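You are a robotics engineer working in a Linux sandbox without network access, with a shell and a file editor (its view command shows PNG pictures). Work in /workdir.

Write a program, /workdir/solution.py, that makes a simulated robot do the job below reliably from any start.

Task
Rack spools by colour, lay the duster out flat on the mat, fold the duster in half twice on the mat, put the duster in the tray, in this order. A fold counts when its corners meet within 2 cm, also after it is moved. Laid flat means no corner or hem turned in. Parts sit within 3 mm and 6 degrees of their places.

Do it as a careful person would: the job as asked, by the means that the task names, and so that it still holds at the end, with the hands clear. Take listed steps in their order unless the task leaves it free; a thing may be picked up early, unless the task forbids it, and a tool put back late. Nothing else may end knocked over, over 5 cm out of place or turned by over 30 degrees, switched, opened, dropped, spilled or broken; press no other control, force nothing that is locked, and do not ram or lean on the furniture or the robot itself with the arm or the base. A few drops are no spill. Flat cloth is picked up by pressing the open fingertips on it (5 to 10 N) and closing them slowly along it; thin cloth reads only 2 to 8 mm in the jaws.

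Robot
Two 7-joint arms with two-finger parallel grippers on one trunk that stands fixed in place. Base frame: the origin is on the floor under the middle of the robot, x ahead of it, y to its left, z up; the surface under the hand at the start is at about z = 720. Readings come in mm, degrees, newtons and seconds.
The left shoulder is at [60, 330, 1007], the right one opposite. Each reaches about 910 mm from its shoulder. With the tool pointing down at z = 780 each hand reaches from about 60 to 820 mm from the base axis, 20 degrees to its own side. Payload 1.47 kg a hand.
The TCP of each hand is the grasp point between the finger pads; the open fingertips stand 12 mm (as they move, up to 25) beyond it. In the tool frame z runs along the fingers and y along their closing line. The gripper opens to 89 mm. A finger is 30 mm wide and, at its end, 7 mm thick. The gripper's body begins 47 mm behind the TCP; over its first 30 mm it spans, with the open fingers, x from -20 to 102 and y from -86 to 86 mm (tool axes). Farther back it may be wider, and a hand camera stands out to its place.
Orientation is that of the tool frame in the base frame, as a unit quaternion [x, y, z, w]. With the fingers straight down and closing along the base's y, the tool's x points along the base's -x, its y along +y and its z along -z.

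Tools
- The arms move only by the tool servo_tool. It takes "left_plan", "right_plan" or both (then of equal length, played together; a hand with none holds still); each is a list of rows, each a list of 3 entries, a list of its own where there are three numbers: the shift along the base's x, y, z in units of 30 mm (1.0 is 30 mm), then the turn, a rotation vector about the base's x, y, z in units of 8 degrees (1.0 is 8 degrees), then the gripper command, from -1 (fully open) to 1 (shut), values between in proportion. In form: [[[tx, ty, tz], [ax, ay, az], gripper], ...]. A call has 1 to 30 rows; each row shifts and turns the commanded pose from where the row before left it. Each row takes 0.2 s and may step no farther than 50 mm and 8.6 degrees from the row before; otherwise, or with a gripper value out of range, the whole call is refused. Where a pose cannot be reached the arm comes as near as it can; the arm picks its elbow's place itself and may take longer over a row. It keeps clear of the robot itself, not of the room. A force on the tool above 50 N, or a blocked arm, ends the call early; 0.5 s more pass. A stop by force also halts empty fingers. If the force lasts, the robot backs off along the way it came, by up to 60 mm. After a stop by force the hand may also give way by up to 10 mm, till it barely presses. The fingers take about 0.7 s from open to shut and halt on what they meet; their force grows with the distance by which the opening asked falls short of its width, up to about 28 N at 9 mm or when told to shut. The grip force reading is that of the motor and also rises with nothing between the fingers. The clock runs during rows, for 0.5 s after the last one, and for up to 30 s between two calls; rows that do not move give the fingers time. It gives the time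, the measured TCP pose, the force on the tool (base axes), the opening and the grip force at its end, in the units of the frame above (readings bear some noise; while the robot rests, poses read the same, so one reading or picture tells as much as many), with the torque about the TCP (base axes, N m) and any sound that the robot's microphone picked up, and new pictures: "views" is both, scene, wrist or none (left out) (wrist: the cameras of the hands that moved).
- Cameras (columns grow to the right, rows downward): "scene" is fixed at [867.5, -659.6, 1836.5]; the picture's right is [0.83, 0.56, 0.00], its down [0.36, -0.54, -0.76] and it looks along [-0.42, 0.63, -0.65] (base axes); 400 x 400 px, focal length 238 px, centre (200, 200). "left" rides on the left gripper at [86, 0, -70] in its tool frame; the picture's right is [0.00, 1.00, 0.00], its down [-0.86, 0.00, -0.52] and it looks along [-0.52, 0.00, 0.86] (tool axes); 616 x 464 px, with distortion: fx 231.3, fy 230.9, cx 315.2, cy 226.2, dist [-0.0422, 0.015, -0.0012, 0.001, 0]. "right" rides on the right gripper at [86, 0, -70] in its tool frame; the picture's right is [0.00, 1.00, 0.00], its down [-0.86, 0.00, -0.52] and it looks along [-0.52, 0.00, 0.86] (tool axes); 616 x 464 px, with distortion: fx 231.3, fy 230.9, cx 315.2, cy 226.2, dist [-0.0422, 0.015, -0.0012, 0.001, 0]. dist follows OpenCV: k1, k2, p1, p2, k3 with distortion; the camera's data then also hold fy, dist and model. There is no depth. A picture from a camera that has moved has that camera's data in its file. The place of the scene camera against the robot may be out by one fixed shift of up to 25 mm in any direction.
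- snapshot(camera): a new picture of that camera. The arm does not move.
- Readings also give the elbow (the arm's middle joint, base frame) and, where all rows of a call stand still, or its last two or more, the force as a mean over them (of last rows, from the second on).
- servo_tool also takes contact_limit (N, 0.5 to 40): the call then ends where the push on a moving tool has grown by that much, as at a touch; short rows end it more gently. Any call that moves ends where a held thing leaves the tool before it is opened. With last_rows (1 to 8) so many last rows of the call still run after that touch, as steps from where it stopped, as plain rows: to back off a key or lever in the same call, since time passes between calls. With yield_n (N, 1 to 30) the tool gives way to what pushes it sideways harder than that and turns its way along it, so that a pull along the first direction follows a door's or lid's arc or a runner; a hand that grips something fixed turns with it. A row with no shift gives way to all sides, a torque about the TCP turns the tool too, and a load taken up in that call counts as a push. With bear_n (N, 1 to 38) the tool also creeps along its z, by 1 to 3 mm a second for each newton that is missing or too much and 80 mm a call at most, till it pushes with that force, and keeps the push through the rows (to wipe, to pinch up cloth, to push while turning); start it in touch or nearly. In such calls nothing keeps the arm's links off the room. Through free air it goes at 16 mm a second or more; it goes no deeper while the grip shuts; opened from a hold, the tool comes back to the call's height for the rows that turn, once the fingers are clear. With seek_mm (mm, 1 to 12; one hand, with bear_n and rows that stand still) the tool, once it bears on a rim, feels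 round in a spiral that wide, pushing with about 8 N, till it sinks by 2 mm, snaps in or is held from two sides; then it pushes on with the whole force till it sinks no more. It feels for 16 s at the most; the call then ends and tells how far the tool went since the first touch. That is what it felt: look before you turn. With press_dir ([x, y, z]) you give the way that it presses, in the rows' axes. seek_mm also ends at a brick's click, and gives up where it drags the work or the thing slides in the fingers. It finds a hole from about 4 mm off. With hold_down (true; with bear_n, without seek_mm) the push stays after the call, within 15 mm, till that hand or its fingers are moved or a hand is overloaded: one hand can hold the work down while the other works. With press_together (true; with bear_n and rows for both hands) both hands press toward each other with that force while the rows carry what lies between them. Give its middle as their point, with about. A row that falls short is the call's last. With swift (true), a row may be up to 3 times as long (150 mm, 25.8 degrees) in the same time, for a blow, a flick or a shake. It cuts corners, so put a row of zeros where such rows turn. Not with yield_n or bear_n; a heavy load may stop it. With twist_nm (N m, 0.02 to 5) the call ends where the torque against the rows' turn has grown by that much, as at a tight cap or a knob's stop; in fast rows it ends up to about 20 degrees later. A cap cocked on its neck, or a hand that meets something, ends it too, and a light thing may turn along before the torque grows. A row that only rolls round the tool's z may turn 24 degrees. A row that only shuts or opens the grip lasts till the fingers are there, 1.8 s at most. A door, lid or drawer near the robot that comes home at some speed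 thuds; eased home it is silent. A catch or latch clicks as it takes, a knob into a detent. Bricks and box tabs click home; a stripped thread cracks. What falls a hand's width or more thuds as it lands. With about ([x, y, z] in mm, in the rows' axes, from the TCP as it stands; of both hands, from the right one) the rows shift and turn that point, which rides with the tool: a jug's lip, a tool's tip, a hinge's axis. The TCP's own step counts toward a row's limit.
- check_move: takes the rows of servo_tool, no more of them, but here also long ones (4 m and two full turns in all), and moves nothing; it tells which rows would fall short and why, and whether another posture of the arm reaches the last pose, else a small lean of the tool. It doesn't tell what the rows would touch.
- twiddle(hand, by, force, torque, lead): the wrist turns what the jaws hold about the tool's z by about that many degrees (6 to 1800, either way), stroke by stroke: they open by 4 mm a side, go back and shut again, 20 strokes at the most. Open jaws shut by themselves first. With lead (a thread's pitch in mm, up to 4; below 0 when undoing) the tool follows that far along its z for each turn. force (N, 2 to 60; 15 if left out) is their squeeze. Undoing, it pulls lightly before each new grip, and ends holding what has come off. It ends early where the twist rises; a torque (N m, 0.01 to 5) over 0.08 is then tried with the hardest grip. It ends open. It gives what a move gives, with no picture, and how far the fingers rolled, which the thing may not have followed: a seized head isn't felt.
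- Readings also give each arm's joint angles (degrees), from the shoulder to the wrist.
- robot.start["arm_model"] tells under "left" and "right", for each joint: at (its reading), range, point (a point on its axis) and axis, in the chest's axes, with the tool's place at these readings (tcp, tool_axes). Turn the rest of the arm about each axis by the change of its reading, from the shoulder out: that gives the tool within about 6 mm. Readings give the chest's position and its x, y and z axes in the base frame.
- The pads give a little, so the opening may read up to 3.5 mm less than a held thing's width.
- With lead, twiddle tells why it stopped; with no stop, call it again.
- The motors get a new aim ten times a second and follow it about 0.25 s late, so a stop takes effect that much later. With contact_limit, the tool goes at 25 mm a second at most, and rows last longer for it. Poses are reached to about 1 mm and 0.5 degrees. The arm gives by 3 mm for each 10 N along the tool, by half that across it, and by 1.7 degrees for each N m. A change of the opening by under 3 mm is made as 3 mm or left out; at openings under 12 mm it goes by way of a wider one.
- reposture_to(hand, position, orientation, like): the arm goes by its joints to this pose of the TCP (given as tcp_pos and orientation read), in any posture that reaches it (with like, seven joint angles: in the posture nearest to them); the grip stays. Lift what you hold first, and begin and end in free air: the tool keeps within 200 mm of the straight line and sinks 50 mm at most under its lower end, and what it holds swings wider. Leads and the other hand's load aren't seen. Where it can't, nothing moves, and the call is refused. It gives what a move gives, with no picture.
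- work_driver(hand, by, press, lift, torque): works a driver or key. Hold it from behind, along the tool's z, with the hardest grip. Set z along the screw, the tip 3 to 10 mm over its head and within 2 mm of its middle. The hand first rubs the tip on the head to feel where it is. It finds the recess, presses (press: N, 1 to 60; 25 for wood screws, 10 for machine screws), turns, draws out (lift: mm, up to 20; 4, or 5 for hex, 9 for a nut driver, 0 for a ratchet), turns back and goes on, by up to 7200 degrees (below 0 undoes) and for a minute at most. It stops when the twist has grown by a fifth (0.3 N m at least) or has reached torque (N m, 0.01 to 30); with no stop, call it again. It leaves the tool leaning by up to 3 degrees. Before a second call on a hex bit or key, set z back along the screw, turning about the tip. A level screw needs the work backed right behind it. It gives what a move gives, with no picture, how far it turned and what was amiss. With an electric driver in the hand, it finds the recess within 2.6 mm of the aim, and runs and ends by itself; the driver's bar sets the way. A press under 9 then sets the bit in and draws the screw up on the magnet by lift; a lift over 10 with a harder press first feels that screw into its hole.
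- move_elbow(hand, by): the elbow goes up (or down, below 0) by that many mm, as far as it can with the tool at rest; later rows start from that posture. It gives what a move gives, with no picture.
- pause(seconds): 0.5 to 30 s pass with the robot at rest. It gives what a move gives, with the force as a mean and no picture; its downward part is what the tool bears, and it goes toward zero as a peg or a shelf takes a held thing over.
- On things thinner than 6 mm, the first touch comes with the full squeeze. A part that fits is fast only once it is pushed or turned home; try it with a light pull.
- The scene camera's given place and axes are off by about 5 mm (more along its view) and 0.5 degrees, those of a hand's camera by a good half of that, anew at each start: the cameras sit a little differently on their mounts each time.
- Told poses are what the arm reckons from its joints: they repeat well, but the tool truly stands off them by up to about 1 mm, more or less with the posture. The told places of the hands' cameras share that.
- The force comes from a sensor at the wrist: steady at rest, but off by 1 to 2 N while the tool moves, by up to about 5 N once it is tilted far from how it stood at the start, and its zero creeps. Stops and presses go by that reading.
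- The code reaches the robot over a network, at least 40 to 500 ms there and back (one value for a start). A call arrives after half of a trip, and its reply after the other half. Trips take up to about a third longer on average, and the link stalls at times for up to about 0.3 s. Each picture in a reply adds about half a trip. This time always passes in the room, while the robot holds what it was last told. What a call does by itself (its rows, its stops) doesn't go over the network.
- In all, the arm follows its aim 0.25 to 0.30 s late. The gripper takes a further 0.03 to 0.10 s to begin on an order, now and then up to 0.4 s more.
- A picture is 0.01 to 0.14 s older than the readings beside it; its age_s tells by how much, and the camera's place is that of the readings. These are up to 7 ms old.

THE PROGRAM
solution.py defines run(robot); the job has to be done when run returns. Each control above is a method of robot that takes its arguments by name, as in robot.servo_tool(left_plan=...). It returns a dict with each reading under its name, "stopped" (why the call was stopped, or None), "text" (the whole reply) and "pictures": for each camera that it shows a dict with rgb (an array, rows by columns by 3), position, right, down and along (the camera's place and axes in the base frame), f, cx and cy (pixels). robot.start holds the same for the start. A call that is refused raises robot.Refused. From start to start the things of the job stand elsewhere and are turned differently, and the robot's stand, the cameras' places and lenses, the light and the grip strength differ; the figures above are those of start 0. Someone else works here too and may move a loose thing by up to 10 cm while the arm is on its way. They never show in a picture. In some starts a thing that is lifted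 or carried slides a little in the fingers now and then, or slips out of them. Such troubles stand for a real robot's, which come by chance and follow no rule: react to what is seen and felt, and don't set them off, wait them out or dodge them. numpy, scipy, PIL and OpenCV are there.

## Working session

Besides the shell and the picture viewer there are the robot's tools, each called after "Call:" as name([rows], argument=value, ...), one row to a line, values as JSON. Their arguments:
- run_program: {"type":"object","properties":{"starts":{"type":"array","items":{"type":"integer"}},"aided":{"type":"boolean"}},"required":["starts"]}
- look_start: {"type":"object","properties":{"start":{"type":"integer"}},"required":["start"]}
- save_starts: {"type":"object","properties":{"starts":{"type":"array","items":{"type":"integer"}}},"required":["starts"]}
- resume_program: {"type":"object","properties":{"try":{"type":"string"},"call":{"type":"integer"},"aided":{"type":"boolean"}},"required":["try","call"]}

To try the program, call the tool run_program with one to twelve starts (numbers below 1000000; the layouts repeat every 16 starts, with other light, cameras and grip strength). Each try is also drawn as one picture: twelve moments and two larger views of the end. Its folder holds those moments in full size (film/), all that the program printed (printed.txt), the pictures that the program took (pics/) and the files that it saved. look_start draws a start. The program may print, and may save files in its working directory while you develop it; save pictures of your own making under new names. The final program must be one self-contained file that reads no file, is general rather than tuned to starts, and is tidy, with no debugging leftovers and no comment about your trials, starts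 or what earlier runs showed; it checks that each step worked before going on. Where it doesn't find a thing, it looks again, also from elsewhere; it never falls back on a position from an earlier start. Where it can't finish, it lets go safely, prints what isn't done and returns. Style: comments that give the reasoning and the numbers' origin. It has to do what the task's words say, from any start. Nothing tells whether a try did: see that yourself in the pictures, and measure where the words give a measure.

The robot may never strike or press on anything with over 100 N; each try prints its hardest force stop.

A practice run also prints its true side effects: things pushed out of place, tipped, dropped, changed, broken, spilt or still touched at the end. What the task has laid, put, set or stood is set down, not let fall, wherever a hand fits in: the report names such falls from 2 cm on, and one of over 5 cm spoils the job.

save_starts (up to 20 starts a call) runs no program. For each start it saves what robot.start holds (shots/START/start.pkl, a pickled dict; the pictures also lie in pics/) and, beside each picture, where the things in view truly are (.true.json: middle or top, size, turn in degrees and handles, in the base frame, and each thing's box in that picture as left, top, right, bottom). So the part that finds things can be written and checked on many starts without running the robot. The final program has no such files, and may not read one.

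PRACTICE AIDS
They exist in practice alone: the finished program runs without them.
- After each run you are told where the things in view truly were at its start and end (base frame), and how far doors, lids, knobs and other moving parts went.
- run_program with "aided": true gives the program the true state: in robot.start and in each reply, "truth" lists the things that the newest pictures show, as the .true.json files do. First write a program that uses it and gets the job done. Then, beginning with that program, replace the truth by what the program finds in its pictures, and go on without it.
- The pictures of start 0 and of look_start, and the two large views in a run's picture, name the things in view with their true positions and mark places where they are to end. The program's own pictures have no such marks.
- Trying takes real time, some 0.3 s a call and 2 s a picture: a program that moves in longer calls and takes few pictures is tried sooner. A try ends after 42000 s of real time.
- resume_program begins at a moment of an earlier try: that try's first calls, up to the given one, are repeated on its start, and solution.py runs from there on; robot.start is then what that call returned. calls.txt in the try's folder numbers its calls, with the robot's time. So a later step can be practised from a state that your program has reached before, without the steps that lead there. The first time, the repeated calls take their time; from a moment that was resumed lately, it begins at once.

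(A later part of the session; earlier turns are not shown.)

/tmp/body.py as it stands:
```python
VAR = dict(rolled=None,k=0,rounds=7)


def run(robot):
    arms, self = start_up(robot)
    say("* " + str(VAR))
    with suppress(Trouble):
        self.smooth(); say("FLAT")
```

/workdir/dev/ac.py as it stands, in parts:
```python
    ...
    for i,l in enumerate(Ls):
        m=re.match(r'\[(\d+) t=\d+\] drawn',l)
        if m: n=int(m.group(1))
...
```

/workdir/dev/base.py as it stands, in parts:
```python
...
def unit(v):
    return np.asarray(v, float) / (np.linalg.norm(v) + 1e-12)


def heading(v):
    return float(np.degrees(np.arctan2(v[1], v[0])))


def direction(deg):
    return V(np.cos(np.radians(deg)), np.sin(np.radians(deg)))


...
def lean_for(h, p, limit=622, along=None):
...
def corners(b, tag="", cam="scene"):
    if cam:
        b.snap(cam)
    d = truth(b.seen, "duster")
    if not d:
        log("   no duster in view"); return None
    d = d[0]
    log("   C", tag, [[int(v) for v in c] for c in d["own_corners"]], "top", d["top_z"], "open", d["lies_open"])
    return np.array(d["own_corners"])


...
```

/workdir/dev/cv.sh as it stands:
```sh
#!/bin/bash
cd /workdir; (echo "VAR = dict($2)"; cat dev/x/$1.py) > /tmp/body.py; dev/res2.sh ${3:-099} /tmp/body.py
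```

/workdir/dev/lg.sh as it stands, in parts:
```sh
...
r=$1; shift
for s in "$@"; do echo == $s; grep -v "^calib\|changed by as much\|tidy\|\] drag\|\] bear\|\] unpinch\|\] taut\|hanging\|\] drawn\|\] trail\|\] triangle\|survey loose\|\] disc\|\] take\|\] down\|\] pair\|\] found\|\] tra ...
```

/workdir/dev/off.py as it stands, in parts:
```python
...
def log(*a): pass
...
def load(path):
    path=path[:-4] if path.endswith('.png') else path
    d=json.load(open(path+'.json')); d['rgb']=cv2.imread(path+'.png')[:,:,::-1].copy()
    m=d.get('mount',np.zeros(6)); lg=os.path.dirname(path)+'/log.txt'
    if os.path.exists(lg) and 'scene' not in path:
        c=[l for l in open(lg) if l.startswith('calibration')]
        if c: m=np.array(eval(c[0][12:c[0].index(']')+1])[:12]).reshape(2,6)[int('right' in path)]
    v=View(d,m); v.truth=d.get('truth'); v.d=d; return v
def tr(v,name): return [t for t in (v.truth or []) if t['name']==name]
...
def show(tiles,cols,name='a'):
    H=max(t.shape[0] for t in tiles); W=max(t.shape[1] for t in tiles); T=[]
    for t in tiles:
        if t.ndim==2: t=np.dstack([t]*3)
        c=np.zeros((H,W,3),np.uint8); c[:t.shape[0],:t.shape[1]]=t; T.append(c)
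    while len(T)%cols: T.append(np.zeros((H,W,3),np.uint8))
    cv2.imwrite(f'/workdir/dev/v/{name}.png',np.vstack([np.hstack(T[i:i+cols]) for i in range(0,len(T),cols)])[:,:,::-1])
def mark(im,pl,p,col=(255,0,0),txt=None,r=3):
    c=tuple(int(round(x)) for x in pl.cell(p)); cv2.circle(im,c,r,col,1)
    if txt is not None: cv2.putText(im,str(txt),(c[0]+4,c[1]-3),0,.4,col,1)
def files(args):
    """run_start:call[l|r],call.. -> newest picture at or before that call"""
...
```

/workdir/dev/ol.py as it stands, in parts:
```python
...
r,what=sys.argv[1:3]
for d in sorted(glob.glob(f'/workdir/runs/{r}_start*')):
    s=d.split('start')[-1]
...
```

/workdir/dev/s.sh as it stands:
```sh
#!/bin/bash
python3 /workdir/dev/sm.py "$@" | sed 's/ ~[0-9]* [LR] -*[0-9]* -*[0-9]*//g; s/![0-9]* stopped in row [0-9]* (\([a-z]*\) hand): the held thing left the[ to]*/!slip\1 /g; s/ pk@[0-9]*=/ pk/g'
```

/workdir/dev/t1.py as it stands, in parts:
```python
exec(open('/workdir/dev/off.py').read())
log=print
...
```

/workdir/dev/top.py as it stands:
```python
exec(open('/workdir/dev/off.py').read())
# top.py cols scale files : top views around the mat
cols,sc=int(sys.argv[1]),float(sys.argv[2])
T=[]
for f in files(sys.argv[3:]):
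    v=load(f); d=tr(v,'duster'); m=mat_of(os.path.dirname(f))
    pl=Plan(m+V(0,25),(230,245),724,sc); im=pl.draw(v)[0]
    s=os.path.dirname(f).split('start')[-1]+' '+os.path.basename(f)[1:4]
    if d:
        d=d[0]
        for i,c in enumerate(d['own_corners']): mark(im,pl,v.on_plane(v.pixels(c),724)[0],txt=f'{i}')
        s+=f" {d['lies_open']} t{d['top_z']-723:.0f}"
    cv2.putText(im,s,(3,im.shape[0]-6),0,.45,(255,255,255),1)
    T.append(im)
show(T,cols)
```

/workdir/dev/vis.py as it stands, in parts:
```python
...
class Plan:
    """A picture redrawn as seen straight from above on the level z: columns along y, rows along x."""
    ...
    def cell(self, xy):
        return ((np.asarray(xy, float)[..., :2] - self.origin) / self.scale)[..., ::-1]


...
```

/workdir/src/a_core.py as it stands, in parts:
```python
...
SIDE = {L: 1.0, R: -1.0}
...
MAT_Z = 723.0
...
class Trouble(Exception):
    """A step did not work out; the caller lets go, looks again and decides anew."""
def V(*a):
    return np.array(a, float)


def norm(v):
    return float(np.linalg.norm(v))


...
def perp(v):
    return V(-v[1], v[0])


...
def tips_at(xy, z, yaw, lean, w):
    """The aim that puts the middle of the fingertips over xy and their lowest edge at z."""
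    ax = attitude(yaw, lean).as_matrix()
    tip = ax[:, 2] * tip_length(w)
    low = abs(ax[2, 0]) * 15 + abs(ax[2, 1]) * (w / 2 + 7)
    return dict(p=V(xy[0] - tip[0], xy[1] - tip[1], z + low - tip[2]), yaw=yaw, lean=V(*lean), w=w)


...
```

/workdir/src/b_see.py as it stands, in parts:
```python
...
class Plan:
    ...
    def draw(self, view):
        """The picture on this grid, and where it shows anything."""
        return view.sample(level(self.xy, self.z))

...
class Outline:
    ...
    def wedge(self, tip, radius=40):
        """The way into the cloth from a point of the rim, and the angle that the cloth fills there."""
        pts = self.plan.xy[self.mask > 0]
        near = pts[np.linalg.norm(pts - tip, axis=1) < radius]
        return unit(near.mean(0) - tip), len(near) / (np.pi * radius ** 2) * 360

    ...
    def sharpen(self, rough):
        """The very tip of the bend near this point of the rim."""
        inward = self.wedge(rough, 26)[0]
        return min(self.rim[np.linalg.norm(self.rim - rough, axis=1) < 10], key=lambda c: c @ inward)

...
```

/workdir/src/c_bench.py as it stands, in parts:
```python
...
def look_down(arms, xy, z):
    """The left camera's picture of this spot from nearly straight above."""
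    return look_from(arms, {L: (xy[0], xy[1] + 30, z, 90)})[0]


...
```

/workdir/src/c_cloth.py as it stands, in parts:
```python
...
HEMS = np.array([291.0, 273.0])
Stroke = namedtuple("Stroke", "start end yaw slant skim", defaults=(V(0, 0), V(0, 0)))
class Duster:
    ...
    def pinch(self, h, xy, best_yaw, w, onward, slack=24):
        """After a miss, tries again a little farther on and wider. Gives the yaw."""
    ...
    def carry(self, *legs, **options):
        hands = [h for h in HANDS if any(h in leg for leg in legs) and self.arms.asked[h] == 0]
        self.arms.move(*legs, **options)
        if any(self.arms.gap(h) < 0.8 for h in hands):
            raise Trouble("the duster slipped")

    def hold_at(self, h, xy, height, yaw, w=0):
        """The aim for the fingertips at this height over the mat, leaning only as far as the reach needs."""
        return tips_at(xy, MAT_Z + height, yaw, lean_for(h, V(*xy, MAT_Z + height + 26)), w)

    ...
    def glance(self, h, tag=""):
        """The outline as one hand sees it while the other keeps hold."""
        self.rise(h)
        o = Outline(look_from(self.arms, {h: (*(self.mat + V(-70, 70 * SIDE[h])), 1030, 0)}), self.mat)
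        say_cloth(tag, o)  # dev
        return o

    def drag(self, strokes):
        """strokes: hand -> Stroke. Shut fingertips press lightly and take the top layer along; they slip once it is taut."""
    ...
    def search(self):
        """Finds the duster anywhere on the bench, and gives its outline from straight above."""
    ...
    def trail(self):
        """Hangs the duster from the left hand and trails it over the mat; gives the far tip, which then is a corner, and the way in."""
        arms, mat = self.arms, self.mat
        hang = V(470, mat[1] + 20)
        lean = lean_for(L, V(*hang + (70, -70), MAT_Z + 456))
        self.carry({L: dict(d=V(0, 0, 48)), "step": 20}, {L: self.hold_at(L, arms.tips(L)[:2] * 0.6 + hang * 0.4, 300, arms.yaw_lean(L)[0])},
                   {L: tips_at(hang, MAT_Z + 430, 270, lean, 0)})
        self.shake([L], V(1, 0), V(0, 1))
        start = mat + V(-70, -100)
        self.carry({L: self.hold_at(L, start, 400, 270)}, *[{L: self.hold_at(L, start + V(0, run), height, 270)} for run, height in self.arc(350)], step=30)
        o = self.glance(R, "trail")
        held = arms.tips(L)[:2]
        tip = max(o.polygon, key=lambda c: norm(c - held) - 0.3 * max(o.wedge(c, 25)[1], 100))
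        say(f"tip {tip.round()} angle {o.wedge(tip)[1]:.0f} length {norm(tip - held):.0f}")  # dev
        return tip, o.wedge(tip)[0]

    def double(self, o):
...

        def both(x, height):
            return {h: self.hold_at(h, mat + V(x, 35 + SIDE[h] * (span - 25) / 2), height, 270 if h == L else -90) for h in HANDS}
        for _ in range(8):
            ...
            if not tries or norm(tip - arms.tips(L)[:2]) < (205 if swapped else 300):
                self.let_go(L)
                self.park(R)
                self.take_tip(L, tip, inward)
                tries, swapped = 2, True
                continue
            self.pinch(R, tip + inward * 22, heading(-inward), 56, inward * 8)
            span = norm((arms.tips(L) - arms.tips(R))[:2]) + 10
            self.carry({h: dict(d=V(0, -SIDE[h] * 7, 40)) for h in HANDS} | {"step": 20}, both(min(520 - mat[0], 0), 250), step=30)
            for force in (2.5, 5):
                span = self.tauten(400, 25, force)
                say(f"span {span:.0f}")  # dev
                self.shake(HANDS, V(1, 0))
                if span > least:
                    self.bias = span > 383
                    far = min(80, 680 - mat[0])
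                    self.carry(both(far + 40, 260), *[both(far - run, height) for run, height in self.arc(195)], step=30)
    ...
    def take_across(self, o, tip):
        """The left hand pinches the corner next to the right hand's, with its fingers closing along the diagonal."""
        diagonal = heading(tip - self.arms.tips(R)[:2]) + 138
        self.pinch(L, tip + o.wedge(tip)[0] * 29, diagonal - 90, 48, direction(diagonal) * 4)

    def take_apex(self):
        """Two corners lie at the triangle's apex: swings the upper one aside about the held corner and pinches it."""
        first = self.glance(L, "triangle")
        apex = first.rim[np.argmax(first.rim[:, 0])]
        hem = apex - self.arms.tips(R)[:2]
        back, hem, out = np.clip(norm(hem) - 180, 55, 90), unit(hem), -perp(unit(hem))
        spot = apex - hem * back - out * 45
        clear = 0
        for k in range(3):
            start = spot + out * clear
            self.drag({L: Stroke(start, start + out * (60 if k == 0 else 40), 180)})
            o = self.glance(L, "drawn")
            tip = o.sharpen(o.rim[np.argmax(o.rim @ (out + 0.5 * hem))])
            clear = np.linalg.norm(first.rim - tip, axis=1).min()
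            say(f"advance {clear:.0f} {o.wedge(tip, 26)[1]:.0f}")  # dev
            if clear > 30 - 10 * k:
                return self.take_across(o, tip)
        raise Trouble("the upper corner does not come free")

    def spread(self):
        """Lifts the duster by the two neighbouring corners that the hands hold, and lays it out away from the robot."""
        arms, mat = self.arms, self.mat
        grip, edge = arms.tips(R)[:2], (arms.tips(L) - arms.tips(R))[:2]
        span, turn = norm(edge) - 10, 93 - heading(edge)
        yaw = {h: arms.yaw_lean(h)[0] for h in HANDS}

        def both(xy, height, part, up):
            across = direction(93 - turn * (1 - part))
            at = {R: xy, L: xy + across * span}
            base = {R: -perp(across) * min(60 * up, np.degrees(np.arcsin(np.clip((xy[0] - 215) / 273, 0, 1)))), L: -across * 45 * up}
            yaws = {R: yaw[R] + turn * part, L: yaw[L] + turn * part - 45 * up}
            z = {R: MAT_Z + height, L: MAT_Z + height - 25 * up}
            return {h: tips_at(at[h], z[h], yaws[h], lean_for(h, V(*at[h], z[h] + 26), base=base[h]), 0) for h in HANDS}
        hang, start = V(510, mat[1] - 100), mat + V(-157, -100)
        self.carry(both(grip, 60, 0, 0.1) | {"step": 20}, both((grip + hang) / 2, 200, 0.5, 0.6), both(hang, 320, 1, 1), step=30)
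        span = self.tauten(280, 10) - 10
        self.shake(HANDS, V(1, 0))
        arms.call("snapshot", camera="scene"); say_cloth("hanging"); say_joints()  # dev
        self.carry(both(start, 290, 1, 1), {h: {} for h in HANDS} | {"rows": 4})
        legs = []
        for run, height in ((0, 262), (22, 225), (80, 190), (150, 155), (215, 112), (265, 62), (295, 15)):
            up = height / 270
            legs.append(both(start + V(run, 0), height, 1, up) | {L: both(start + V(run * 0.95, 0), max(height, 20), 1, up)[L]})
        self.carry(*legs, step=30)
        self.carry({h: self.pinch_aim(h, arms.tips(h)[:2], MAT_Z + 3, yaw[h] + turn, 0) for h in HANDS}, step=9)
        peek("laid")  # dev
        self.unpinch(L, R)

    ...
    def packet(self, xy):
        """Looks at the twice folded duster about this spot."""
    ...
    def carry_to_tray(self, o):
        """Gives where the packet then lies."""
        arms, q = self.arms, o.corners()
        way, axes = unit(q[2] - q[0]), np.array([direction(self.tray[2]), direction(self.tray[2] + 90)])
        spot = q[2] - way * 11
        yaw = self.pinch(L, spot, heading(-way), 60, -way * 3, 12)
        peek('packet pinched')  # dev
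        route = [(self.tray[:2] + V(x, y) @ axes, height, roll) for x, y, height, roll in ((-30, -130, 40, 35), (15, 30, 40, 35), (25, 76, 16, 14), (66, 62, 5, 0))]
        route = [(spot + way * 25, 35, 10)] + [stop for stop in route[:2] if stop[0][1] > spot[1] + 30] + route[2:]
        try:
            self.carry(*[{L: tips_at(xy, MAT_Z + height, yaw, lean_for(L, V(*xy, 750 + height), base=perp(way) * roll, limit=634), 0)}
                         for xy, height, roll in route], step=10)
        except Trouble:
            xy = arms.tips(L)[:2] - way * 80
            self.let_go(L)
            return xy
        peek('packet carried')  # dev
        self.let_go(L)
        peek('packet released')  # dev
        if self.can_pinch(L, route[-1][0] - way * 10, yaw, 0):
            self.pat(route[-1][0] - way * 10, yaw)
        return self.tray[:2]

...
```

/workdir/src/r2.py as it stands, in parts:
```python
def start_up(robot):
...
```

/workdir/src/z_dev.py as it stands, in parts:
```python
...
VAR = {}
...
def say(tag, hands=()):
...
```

```bash
cd /workdir; dev/s.sh 138 | sed -E 's/=[0-9.]+\/f/:/g' | cut -c1-420; python3 dev/tk.py 138 | cut -c1-190; grep -h TROUBLE runs/138_start13[14]/log.txt | cut -c1-300
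```

```text
== 128:
  @11 .26 g2.0 len336 g2.4 span393 tri@43 adv40 g2.9 @70:21 p02un @78:12 pbend1 @86:11 pbend1 @94:14 pbend3 @102:14 pbend3 @108:13 p13 @116:10 p02un @124:4 p03 @132:3 FLAT g2.0/2.4 F1@140 F1@142(301x139) * u 0.5 pk6 pk7 [0 0][0.5 0.5] high 3 g3.5 pk24 pk29 pk24 pk22 [25 2][-6.8 3.3] high 0 X(corners do not meet) DUSTER False
== 129:
  @10 .31 g2.4 len374 g2.4 span400 tri@42 adv38 g1.9 @69:21 p02un @77:15 proll0 @85:14 p0un2un @93:12 psweep0 @101:21 p0un2un @109:15 proll0 @117:15 p0un2un @126:22 psweep0 @134:26 p0un2un @142:21 X(duster does not come flat) DUSTER False
== 130:
  @10 .28 g2.0 len332 g2.4 span396 tri@42 adv7 adv35 g2.4 @76:33 p02un @84:16 proll2 @92:39 p02un @100:17 psweep2 @108:19 p02un @116:19 proll2 @124:45 p02un @132:12 psweep2 @140:17 p02un @148:16 proll2 @156:42 p02un @164:17 psweep2 @172:19 p02un @180:19 X(duster does not come flat) DUSTER False
== 131:
  @9 .24 g7.2 len256 g2.0 len352 g1.6 g2.4 span384 tri@54 X(a hand has no room for its move) DUSTER False
== 132:
  @9 .29 g2.5 len377 g2.9 span385 tri@42 adv47 g3.2 @69:25 p02un @77:8 pbend1 @83:6 p13 @91:6 p02un @99:6 p13 @108:2 FLAT g2.5/2.5 F1@116 F1@118(297x140) * u 0.5 pk9 pk9 [0 0][4.5 1.3] high 3 g3.6 pk20 pk28 pk27 pk26 [30 4][10.9 6.2] high 0 X(corners do not meet) DUSTER False
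== 133:
  @10 .31 g2.0 len358 g2.8 span390 tri@42 adv47 g2.0 @69:27 p02un @77:8 pbend1 @83:7 p03 @91:3 FLAT g2.0/2.4 F1@99 F1@101(303x141) * u 0.5 pk10 pk11 [2 0][3.4 1.5] high 5 g4.4 pk29 pk39 pk36 pk35 [35 2][16.8 3.3] high 2 X(corners do not meet) DUSTER False
== 134:
  @9 .27 g1.6 g2.4 len304 g4.4 span326 !41 right hand out of reach, approached as far as the arm ca X(out of reach) DUSTER False
== 135:
  @10 .31 g1.9 len346 g2.4 span390 tri@42 adv63 g2.4 @69:20 p02un @77:11 pbend1 @84:3 FLAT g3.2/2.4 F1@92 F1@95(281x148) * u 0.5 pk15 pk15 [4 0][7.1 2.5] high 5 g2.4 pk15 pk14 pk15 pk15 [17 2][6.4 2.7] high 7 X(corners do not meet) DUSTER False
== 136:
  @10 .29 g2.4 len378 g1.9 span397 tri@42 adv44 g1.9 @69:12 p02un @77:4 FLAT g2.9/2.9 F1@85 F1@87(301x140) * u 0.5 pk12 pk12 [0 0][7.4 1.4] high 2 g1.9 pk14 pk12 pk11 pk11 [2 2][5.7 4.6] high 4 DUSTER True
== 137:
  @9 .33 g1.9 len369 g6.5 span399 tri@41 adv62 g2.4 @68:16 p02un @76:19 proll0 @84:32 p0un2un @92:8 p13 @100:2 FLAT g2.4/2.4 F1@108 F1@110(301x140) * u -1.5 pk4 pk4 [2 0][3.8 0.4] high 1 g3.5 pk13 pk22 pk21 pk18 [22 0][-16.7 0 ] high 0 X(corners do not meet) DUSTER False
== 138:
  @9 .27 g2.0 len375 g2.3 span397 tri@42 adv52 g2.9 @69:32 p02un @77:13 proll2 @85:34 p02un @93:12 p13 @101:3 FLAT g2.3/2.3 F1@109 F1@111(299x138) * u -3.5 pk12 pk13 [0 0][7.8 0.6] high 5 g2.9 pk20 pk31 pk31 pk31 [3 14][9.9 6.5] high -0 X(corners do not meet) DUSTER False
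== 139:
  @9 .3 g2.0 len369 g2.0 span393 tri@41 adv44 g2.4 @68:32 p02un @76:19 proll0 @84:20 p0un2un @92:18 psweep0 @100:24 p0un2un @108:25 psweep0 @116:26 p0un2un @125:25 proll0 @133:30 p0un2un @142:17 X(duster does not come flat) DUSTER False
138s128 z[2,5,1,8] lf[1,3,-2,5] gp[1,2,3,3] an[108,107,123,120] | F1 8,4 | F1 8,4 | 6 [[-3,-2,5],[-2,-4,2],[-1,-5,0]]
138s132 z[3,1,3,1] lf[-1,-1,0,-1] gp[1,1,1,2] an[100,104,111,102] | F1 3,2 | F1 3,2 | 9 [[2,2,6],[7,-5,2],[2,0,1]]
138s133 z[6,2,1,1] lf[4,-1,-1,1] gp[2,2,3,0] an[112,98,121,106] | F1 10,2 | F1 10,2 | 10 [[3,2,9],[3,-4,1],[0,1,1]]
138s135 z[1,1,1,1] lf[-2,-2,-1,-1] gp[5,4,1,4] an[110,127,109,134] | F1 2,3 | F1 2,3 | 15 [[-3,-4,5],[6,-12,7],[2,-7,1]]
138s136 z[1,4,1,8] lf[-2,1,-1,7] gp[4,0,4,2] an[115,97,126,99] | F1 9,2 | F1 9,2 | 12 [[0,-4,3],[7,-10,1],[3,-3,0]]
138s137 z[1,1,1,1] lf[1,-1,-1,-1] gp[2,1,2,2] an[108,115,117,99] | F1 4,2 | F1 4,2 | 4 [[1,1,3],[1,-3,2],[3,-1,0]]
138s138 z[2,1,1,2] lf[2,1,-1,0] gp[2,1,3,1] an[126,115,135,104] | F1 3,4 | F1 3,4 | 12 [[1,4,4],[4,-8,5],[2,1,1]]
[55 t=155] TROUBLE a hand has no room for its move | l [429, -38, 838] y180 l-0,-0 F[0.4, 0.0, -0.1] g0.0 | r [368, -171, 755] y-90 l-0,0 F[0.6, -0.2, -0.1] g2.4
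[41 t=101] TROUBLE out of reach | l [590, 408, 999] y270 l-0,0 F[0.3, -0.4, -0.4] g2.4 | r [577, 109, 992] y-90 l-1,-1 F[0.0, 0.5, 0.3] g2.0
```

```bash
cd /workdir && python3 dev/top.py 4 1.25 138s129:42l,69l,77l 138s130:84l 138s139:41l,68l,76l 138s137:68l 138s136:42l,69l 138s133:69l 138s135:69l; grep -h "hanging\|laid" runs/138_start1{29,39,37,36,33,35}/log.txt | cut -c1-200
```

```text
[60 t=164] hanging open 0.11 top 1076 [[493,116,783],[526,-155,830],[503,-150,1076],[514,80,1013]]
[64 t=172] laid open 0.86 top 759 [[425,143,732],[459,-125,724],[704,-138,744],[676,118,724]]
[59 t=154] hanging open 0.12 top 1076 [[494,150,784],[537,-86,808],[512,-97,1076],[505,122,1018]]
[63 t=162] laid open 0.86 top 765 [[422,180,731],[453,-96,724],[703,-87,738],[669,146,724]]
[59 t=163] hanging open 0.19 top 1070 [[511,115,776],[496,-172,837],[519,-142,1070],[504,112,1013]]
[63 t=171] laid open 0.9 top 747 [[463,137,724],[522,-137,724],[757,-138,727],[717,130,724]]
[60 t=175] hanging open 0.18 top 1082 [[505,159,774],[536,-118,825],[500,-96,1082],[501,144,1018]]
[64 t=186] laid open 0.89 top 752 [[463,183,727],[500,-111,724],[754,-86,752],[719,163,724]]
[60 t=156] hanging open 0.14 top 1071 [[523,206,775],[555,-72,828],[489,-36,1071],[507,181,1022]]
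[64 t=164] laid open 0.85 top 757 [[462,223,725],[509,-70,724],[733,-21,757],[717,198,723]]
[60 t=180] hanging open 0.14 top 1073 [[512,131,754],[503,121,1020],[510,-77,1059],[516,-127,806]]
[64 t=190] laid open 0.88 top 751 [[344,156,724],[618,135,724],[639,-76,728],[380,-116,724]]
```

View /workdir/dev/v/a.png

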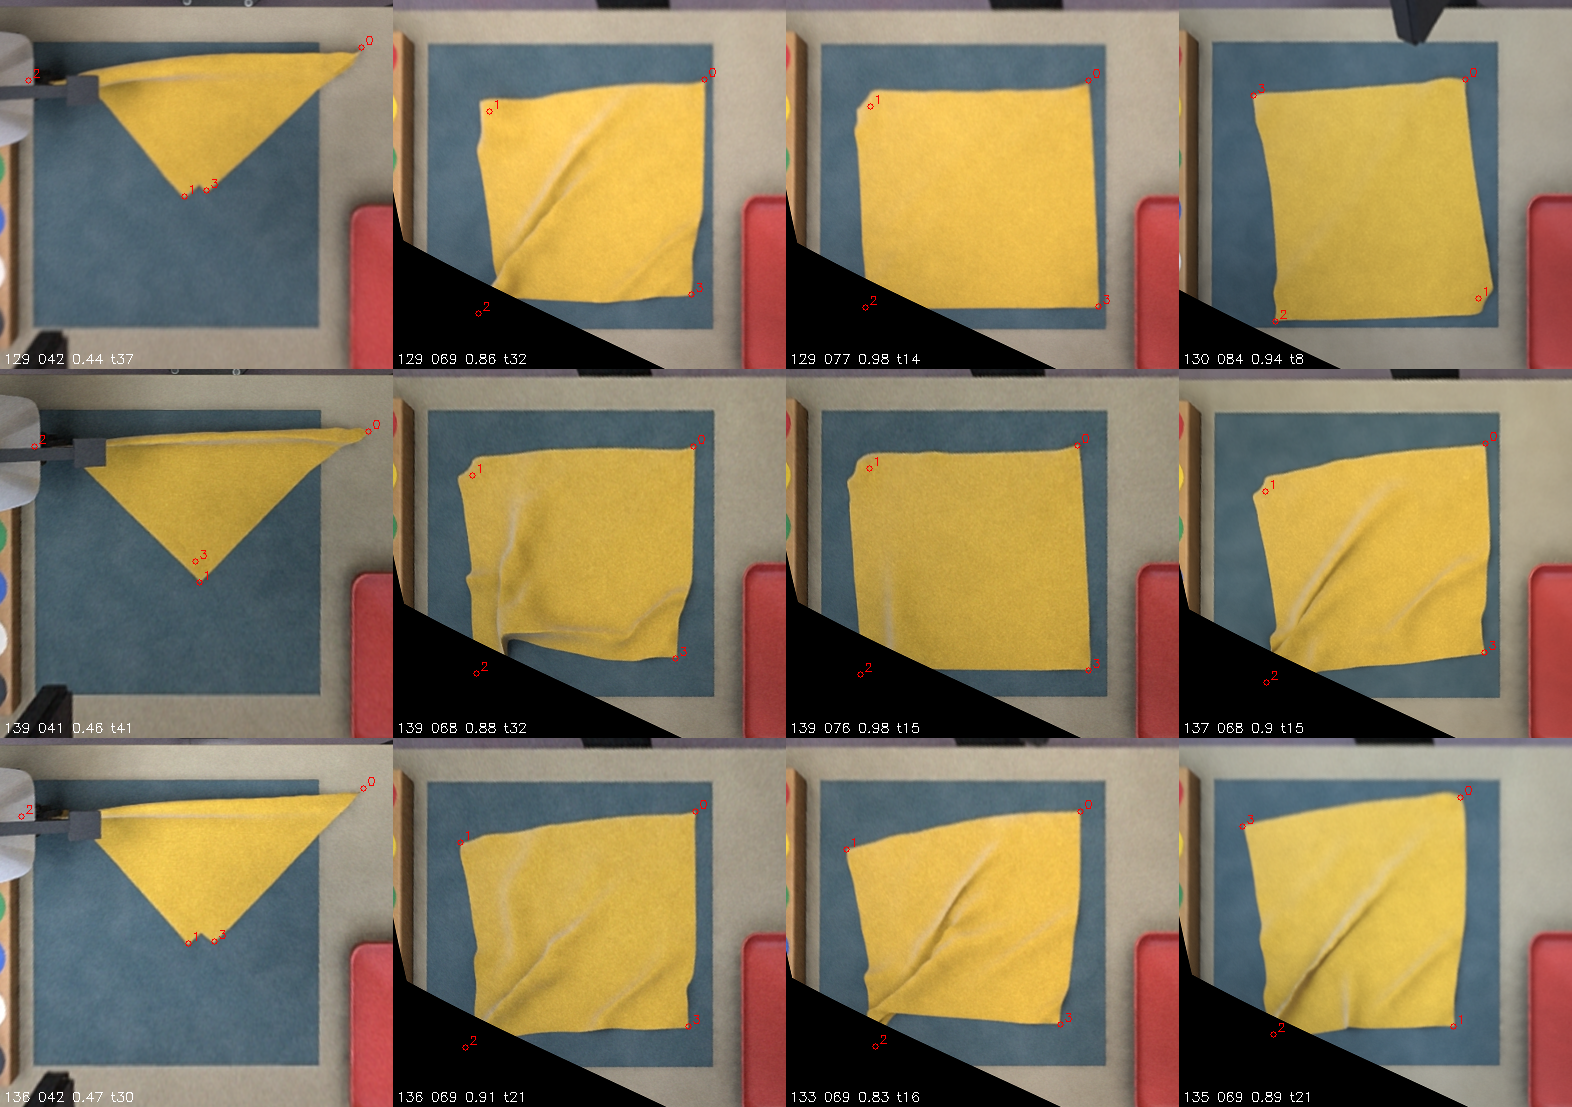

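```bash
cd /workdir && cat > dev/ap2.py <<'P'
exec(open('/workdir/dev/off.py').read())
import re
T=[]
r=sys.argv[1]
for d in sorted(glob.glob(f'/workdir/runs/{r}_start*'),key=lambda d:int(d.split('start')[-1])):
    s=d.split('start')[-1]; n=None
    if sys.argv[2:] and s not in sys.argv[2:]: continue
    for l in open(d+'/log.txt'):
        m=re.match(r'\[(\d+) t=\d+\] drawn',l)
        if m: n=int(m.group(1))
        m=re.search(r'pinch w48 \| l \[(-?\d+), (-?\d+), \d+\] y(-?\d+) l(-?\d+),(-?\d+)',l)
        if n and m:
            x,y,yaw,lx,ly=map(float,m.groups()); p=V(x,y)+26*np.sin(np.radians(V(lx,ly)))
            v=load(files([f'{r}s{s}:{n}l'])[0]); pl=Plan(p,(80,80),724,.5); im=pl.draw(v)[0]
            im=np.clip((im.astype(float)-60)*1.4,0,255).astype(np.uint8)
            for i,c in enumerate(tr(v,'duster')[0]['own_corners']): mark(im,pl,c,txt=f'{i}:{c[2]-723:.0f}')
            for sg in (1,-1):
                q=[p+direction(yaw)*a+direction(yaw+90)*sg*b for a,b in ((-15,24),(15,24),(15,31),(-15,31))]
                cv2.polylines(im,[pl.cell(np.array(q)).round().astype(np.int32)],True,(0,0,255),1)
            cv2.putText(im,s,(3,15),0,.5,(255,255,255),1); T.append(im); break
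show(T,5)
P
python3 dev/ap2.py 138
```

```text
(no output)
```

View /workdir/dev/v/a.png

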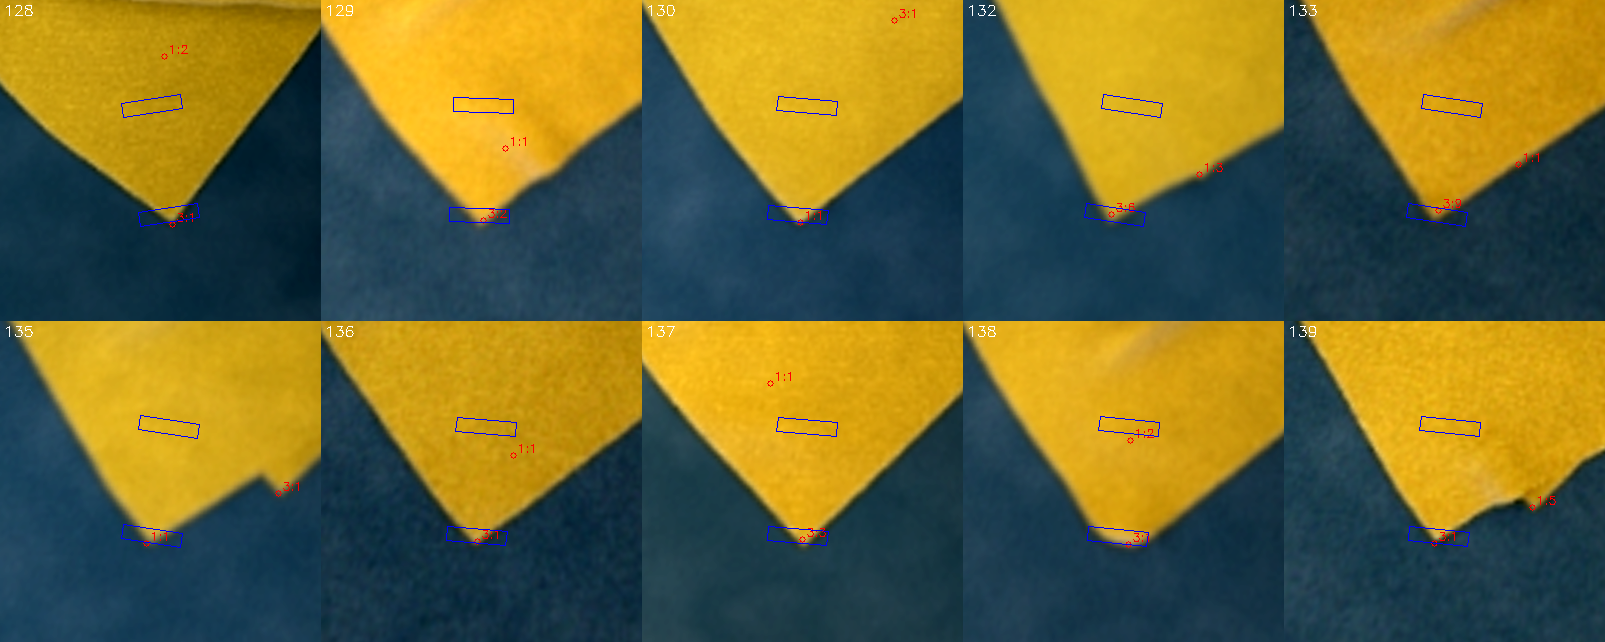

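```bash
cd /workdir && cat dev/pk.py | head -30; for s in 128 132 133 135 136 137 138; do echo $s; grep -h "packet\|pinch w60" runs/138_start$s/log.txt | sed -E 's/ area [0-9.]+//; s/ open [0-9.]+//; s/ t=[0-9]+//' | cut -c1-130 | sed -n '2,5p'; done
```

```text
exec(open('/workdir/dev/off.py').read())
# pk.py cols scale half files : top views centred on the duster
cols,sc,half=int(sys.argv[1]),float(sys.argv[2]),float(sys.argv[3]); T=[]
for f in files(sys.argv[4:]):
    v=load(f); d=tr(v,'duster')[0]
    pl=Plan(V(*d['centre'][:2]) if 'centre' in d else V(*d['middle'][:2]),half,727,sc); im=pl.draw(v)[0]
    for i,c in enumerate(d['own_corners']): mark(im,pl,v.on_plane(v.pixels(c),727)[0],txt=f'{i}')
    cv2.putText(im,os.path.dirname(f).split('/')[-1].replace('_start','s')+' '+os.path.basename(f)[1:4]+f" t{d['top_z']-723:.0f}",(3,im.shape[0]-6),0,.45,(255,255,255),1)
    T.append(im)
show(T,cols)
128
[150] packet 1.01 top 735 [[509,-92,726],[510,-93,724],[511,-88,724],[508,-89,730]]
[156] pinch w60 | l [633, 47, 749] y227 l0,-0 F[-3.2, 2.4, 6.6] g3.5
[157] packet pinched top 747 [[513,-87,725],[512,-87,724],[513,-84,724],[514,-63,727]]
[160] packet carried top 749 [[669,279,728],[670,279,725],[670,280,725],[671,307,731]]
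132
[126] packet 1.03 top 739 [[416,-96,727],[411,-91,725],[409,-91,724],[411,-89,730]]
[132] pinch w60 | l [534, 49, 748] y228 l-0,-0 F[-3.0, 1.7, 6.4] g3.6
[133] packet pinched top 758 [[419,-89,726],[414,-85,725],[412,-87,724],[419,-69,727]]
[136] packet carried top 757 [[571,283,728],[565,286,726],[563,282,725],[570,309,729]]
133
[109] packet 1.03 top 738 [[512,-47,725],[509,-42,725],[509,-43,724],[512,-41,734]]
[115] pinch w60 | l [633, 96, 749] y231 l-0,-0 F[-1.0, 1.3, 7.8] g4.4
[116] packet pinched top 751 [[514,-39,725],[511,-35,725],[510,-37,724],[515,-11,732]]
[119] packet carried top 754 [[676,327,726],[675,328,726],[675,324,725],[671,362,734]]
135
[103] packet 1.06 top 739 [[408,-90,732],[399,-82,730],[402,-78,726],[404,-84,726]]
[109] pinch w60 | l [536, 48, 748] y224 l0,0 F[-1.7, 2.3, 8.0] g2.4
[110] packet pinched top 755 [[410,-89,729],[406,-79,727],[403,-77,724],[405,-83,725]]
[113] packet carried top 761 [[576,273,730],[571,286,728],[569,281,725],[572,277,726]]
136
[95] packet 1.06 top 739 [[519,-101,725],[515,-94,724],[512,-91,724],[513,-95,728]]
[101] pinch w60 | l [638, 47, 748] y230 l0,0 F[0.8, 0.4, 7.3] g1.9
[102] packet pinched top 752 [[523,-100,725],[519,-93,724],[514,-89,724],[521,-94,728]]
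[105] packet carried top 756 [[688,259,727],[683,265,725],[679,267,725],[686,262,729]]
137
[118] packet 1.04 top 735 [[511,-145,726],[513,-143,724],[510,-142,724],[511,-141,727]]
[124] pinch w60 | l [638, -2, 748] y229 l-0,-0 F[-1.3, 0.7, 7.5] g3.5
[125] packet pinched top 751 [[514,-140,726],[515,-139,724],[512,-138,724],[517,-127,727]]
[128] packet carried top 758 [[660,243,728],[659,244,726],[658,236,725],[661,258,728]]
138
[119] packet 1.05 top 738 [[474,-248,730],[472,-239,725],[470,-240,724],[471,-235,728]]
[125] pinch w60 | l [596, -105, 749] y229 l0,-0 F[-2.1, 1.8, 7.2] g2.9
[126] packet pinched top 753 [[474,-239,728],[473,-234,725],[470,-236,724],[479,-220,729]]
[129] packet carried top 751 [[685,123,732],[677,124,726],[674,119,725],[685,148,729]]
```

```bash
cd /workdir && python3 dev/pk.py 5 0.65 100 138s128:150 138s132:126 138s133:109 138s137:118 138s136:95 138s128:170 138s132:146 138s133:129 138s137:138 138s136:115
```

```text
(no output)
```

View /workdir/dev/v/a.png

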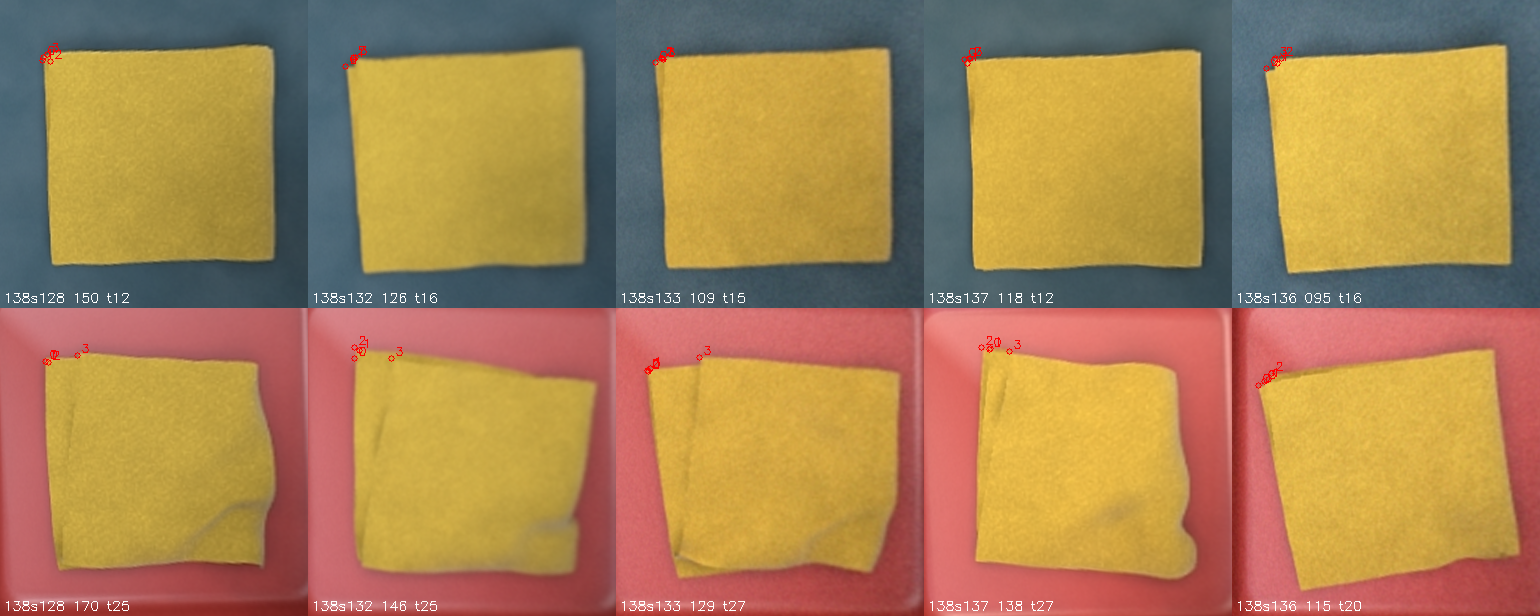

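```bash
cd /workdir && python3 - <<'P'
p='src/c_cloth.py'; s=open(p).read()
def rep(a,b):
    global s
    assert s.count(a)==1,(s.count(a),a)
    s=s.replace(a,b)
a=s.index('    def take_apex('); b=s.index('    def spread(')
s=s[:a]+'''    def take_apex(self):
        """Two corners lie at the triangle's apex: swings the upper one to the left, with the right hand giving way, and pinches it."""
        first = self.glance(L, "triangle")
        apex = first.rim[np.argmax(first.rim[:, 0])]
        hem = unit(apex - first.rim[np.argmax(first.rim[:, 1])])
        spot, clear = apex - hem * 70 - perp(hem) * 45, 0
        for k, run in enumerate((60, 40, 40)):
            start = spot + perp(hem) * clear
            self.carry({R: dict(d=V(*perp(hem) * (run - 25), 0))}, step=10)
            self.drag({L: Stroke(start, start + perp(hem) * run, 180)})
            o = self.glance(L, "drawn")
            tip = o.sharpen(o.rim[np.argmax(o.rim @ (perp(hem) + 0.5 * hem))])
            clear = np.linalg.norm(first.rim - tip, axis=1).min()
            say(f"advance {clear:.0f} {o.wedge(tip, 26)[1]:.0f}")  # dev
            if clear > 30 - 10 * k:
                return self.take_across(o, tip)
        raise Trouble("the upper corner does not come free")

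'''+s[b:]
rep('''        def both(x, height):
            return {h: self.hold_at(h, mat + V(x, 35 + SIDE[h] * (span - 25) / 2), height, 270 if h == L else -90) for h in HANDS}''',
'''        def both(x, height, swing=0):
            return {h: self.hold_at(h, mat + V(x, 35 + SIDE[h] * (span - 25) / 2), height, 270 if h == L else -90, swing=swing) for h in HANDS}''')
rep("both(min(520 - mat[0], 0), 250), step=30)","both(min(520 - mat[0], 0), 250, V(60, 0)), step=30)")
rep('''    def hold_at(self, h, xy, height, yaw, w=0):
        """The aim for the fingertips at this height over the mat, leaning only as far as the reach needs."""
        return tips_at(xy, MAT_Z + height, yaw, lean_for(h, V(*xy, MAT_Z + height + 26)), w)''',
'''    def hold_at(self, h, xy, height, yaw, w=0, swing=0):
        """The aim for the fingertips at this height over the mat, leaning only as far as the reach needs, with any swing that follows."""
        return tips_at(xy, MAT_Z + height, yaw, lean_for(h, V(*xy + swing, MAT_Z + height + 26)), w)''')
rep('''        lean = lean_for(L, V(*hang + (70, -70), MAT_Z + 456))
''','')
rep("{L: tips_at(hang, MAT_Z + 430, 270, lean, 0)})","{L: self.hold_at(L, hang, 430, 270, swing=V(70, -70))})")
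rep('''        spot = q[2] - way * 11
        yaw = self.pinch(L, spot, heading(-way), 60, -way * 3, 12)''','''        spot = q[2] - way * VAR.get("depth", 4)
        yaw = self.pinch(L, spot, heading(-way), VAR.get("w", 50), -way * 3, 12)''')
open(p,'w').write(s)
P
cat dev/x/c4.py | head -30; cat > dev/x/c5.py <<'P'


def run(robot):
    arms, cloth = start_up(robot)
    cloth.hems = HEMS[::-1]
    o, *_ = cloth.packet(cloth.mat + V(-30, -40))
    K("mat")
    cloth.carry_to_tray(o)
    K("tray")
    look_down(arms, cloth.tray, 950)
P
dev/cv.sh c5 "depth=4,w=50" 138
```

```text
def run(robot):
    arms, cloth = start_up(robot)
    o = Outline([look_down(arms, arms.pos(L)[:2] - V(0, 30), 950)], cloth.mat, MAT_Z + 4)
    K("before " + str(VAR))
    q = o.corners()
    way, diagonal = unit(q[2] - q[0]), norm(q[2] - q[0])
    inset = VAR.get("inset", 22)
    spot = q[2] - way * inset
    p = V(cloth.mat[0] - 130, cloth.mat[1] + 30, 830)
    yaw = cloth.pinch(L, spot, heading(-way), VAR.get("w", 84), -way * 2, 0)
    K("pinched")
    H = VAR["H"]
    def at(xy, height, part=0):
        base = perp(way) * VAR.get("roll", 0) * part - way * VAR.get("tilt", 0) * part
        return {L: tips_at(xy, MAT_Z + height, yaw + VAR.get("turn", 0) * part, lean_for(L, V(*xy, 750 + height), base=base, limit=634), 0)}
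    t = cloth.tray[:2]
    pts = VAR["pts"]
    cloth.carry(at(spot + way * 25, 35, 0.3), at(t + (-30, -130), H, 1), step=VAR["step"], views="both"); K("via"); cloth.carry(at(t + pts[0], H, 1), step=VAR["step"], views="both"); K("over")
    cloth.carry(at(t + pts[1], 16, 0.4), step=VAR["step"]); K("in")
    cloth.carry(at(t + pts[2], 5), step=VAR["step"])
    K("carried")
    cloth.let_go(L)
    K("released")
    cloth.pat(t + pts[2], yaw)
    cloth.packet(cloth.tray[:2])
    K("patted")
built
```

Call:
resume_program(try="138_start133", call=109, aided=true)

```text
start 133: the program ran to its end; ended at 321 s after 23 calls; force stops 0; side effects: none; picture: runs/139_start133/film.png
truly, at the start (base frame, mm): spool middle [522.0, -315.0, 746.0], turned -111.0 degrees; spool middle [424.0, -279.0, 746.0], turned -122.0 degrees; spool middle [685.0, -358.0, 746.0], turned -49.0 degrees; spool middle [543.0, -240.0, 746.0], turned 153.0 degrees; spool middle [435.0, -370.0, 746.0], turned -135.0 degrees; spool middle [701.0, -268.0, 746.0], turned 61.0 degrees; duster middle [481.0, 428.0, 734.0], its own corners [[506.0, 545.0, 721.0], [475.0, 458.0, 720.0], [448.0, 404.0, 741.0], [557.0, 490.0, 721.0]], 31% lying open; mat top [600.0, 75.0, 723.0], turned -90.0 degrees; duster tray top [730.0, 400.0, 724.0], turned -90.0 degrees; blue shorts middle [604.0, -698.0, 740.0], its own corners (two of the hem, then the upper outer ends) [[666.0, -774.0, 751.0], [566.0, -705.0, 721.0], [669.0, -686.0, 722.0], [642.0, -793.0, 730.0]], the middle of its top edge [714.0, -754.0, 723.0], 25% lying open
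truly, at the end (base frame, mm): spool middle [522.0, -315.0, 746.0], turned -111.0 degrees; spool middle [424.0, -279.0, 746.0], turned -122.0 degrees; spool middle [685.0, -358.0, 746.0], turned -49.0 degrees; spool middle [543.0, -240.0, 746.0], turned 153.0 degrees; spool middle [435.0, -370.0, 746.0], turned -135.0 degrees; spool middle [701.0, -268.0, 746.0], turned 61.0 degrees; duster middle [726.0, 406.0, 728.0], its own corners [[655.0, 340.0, 727.0], [650.0, 342.0, 726.0], [650.0, 340.0, 725.0], [656.0, 358.0, 736.0]], 26% lying open; mat top [600.0, 75.0, 723.0], turned -90.0 degrees; duster tray top [727.0, 403.0, 724.0], turned -89.0 degrees; tray middle [727.0, 403.0, 731.0], turned -89.0 degrees; spool rack middle [605.0, -155.0, 749.0], turned -90.0 degrees; magnifying glass middle [785.0, 722.0, 729.0], turned -70.0 degrees; mug middle [915.0, 692.0, 767.0], turned -50.0 degrees
```

Call:
resume_program(try="138_start137", call=118, aided=true)

```text
start 137: the program ran to its end; ended at 363 s after 23 calls; force stops 0; side effects: none; picture: runs/140_start137/film.png
truly, at the start (base frame, mm): spool middle [570.0, -417.0, 746.0], turned -19.0 degrees; spool middle [474.0, -346.0, 746.0], turned -55.0 degrees; spool middle [717.0, -467.0, 746.0], turned -45.0 degrees; spool middle [600.0, -326.0, 746.0], turned -2.0 degrees; spool middle [454.0, -445.0, 746.0], turned 10.0 degrees; spool middle [667.0, -346.0, 746.0], turned 19.0 degrees; duster middle [468.0, 258.0, 735.0], its own corners [[476.0, 380.0, 721.0], [443.0, 270.0, 721.0], [436.0, 210.0, 731.0], [517.0, 299.0, 721.0]], 33% lying open; mat top [600.0, -25.0, 723.0], turned -90.0 degrees; duster tray top [730.0, 300.0, 724.0], turned -90.0 degrees; tray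 middle [730.0, 300.0, 731.0], turned -90.0 degrees; blue shorts middle [604.0, -798.0, 740.0], its own corners (two of the hem, then the upper outer ends) [[666.0, -874.0, 751.0], [566.0, -805.0, 721.0], [669.0, -786.0, 722.0], [642.0, -893.0, 730.0]], the middle of its top edge [714.0, -854.0, 723.0], 25% lying open
truly, at the end (base frame, mm): spool middle [570.0, -417.0, 746.0], turned -19.0 degrees; spool middle [474.0, -346.0, 746.0], turned -55.0 degrees; spool middle [717.0, -467.0, 746.0], turned -45.0 degrees; spool middle [600.0, -326.0, 746.0], turned -2.0 degrees; spool middle [454.0, -445.0, 746.0], turned 10.0 degrees; spool middle [667.0, -346.0, 746.0], turned 19.0 degrees; duster middle [731.0, 289.0, 727.0], its own corners [[674.0, 212.0, 728.0], [672.0, 212.0, 725.0], [670.0, 212.0, 725.0], [674.0, 218.0, 728.0]], 27% lying open; mat top [600.0, -25.0, 723.0], turned -90.0 degrees; duster tray top [730.0, 300.0, 724.0], turned -90.0 degrees; tray middle [730.0, 300.0, 731.0], turned -90.0 degrees; spool rack middle [605.0, -255.0, 749.0], turned -90.0 degrees; magnifying glass middle [785.0, 622.0, 729.0], turned -70.0 degrees; mug middle [915.0, 592.0, 767.0], turned -50.0 degrees
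```

```bash
cd /workdir; dev/s.sh 139; dev/s.sh 140
```

```text
== 133: pk11 [2 0][3.2 1.3] high 5 * mat 11 top15 [[3,-4,1],[0,1,1],[0,0,0],[3,2,10]] g2.8 pk18 pk24 pk23 * tray 22 top20 [[5,0,2],[0,2,1],[0,0,0],[6,18,11]]
== 137: pk4 [2 0][3.7 0.5] high 1 * mat 4 top12 [[-2,-2,2],[0,0,0],[-3,1,0],[-2,2,3]] g1.9 pk6 pk8 pk8 * tray 8 top16 [[2,0,3],[0,0,0],[-2,0,0],[2,6,3]]
```

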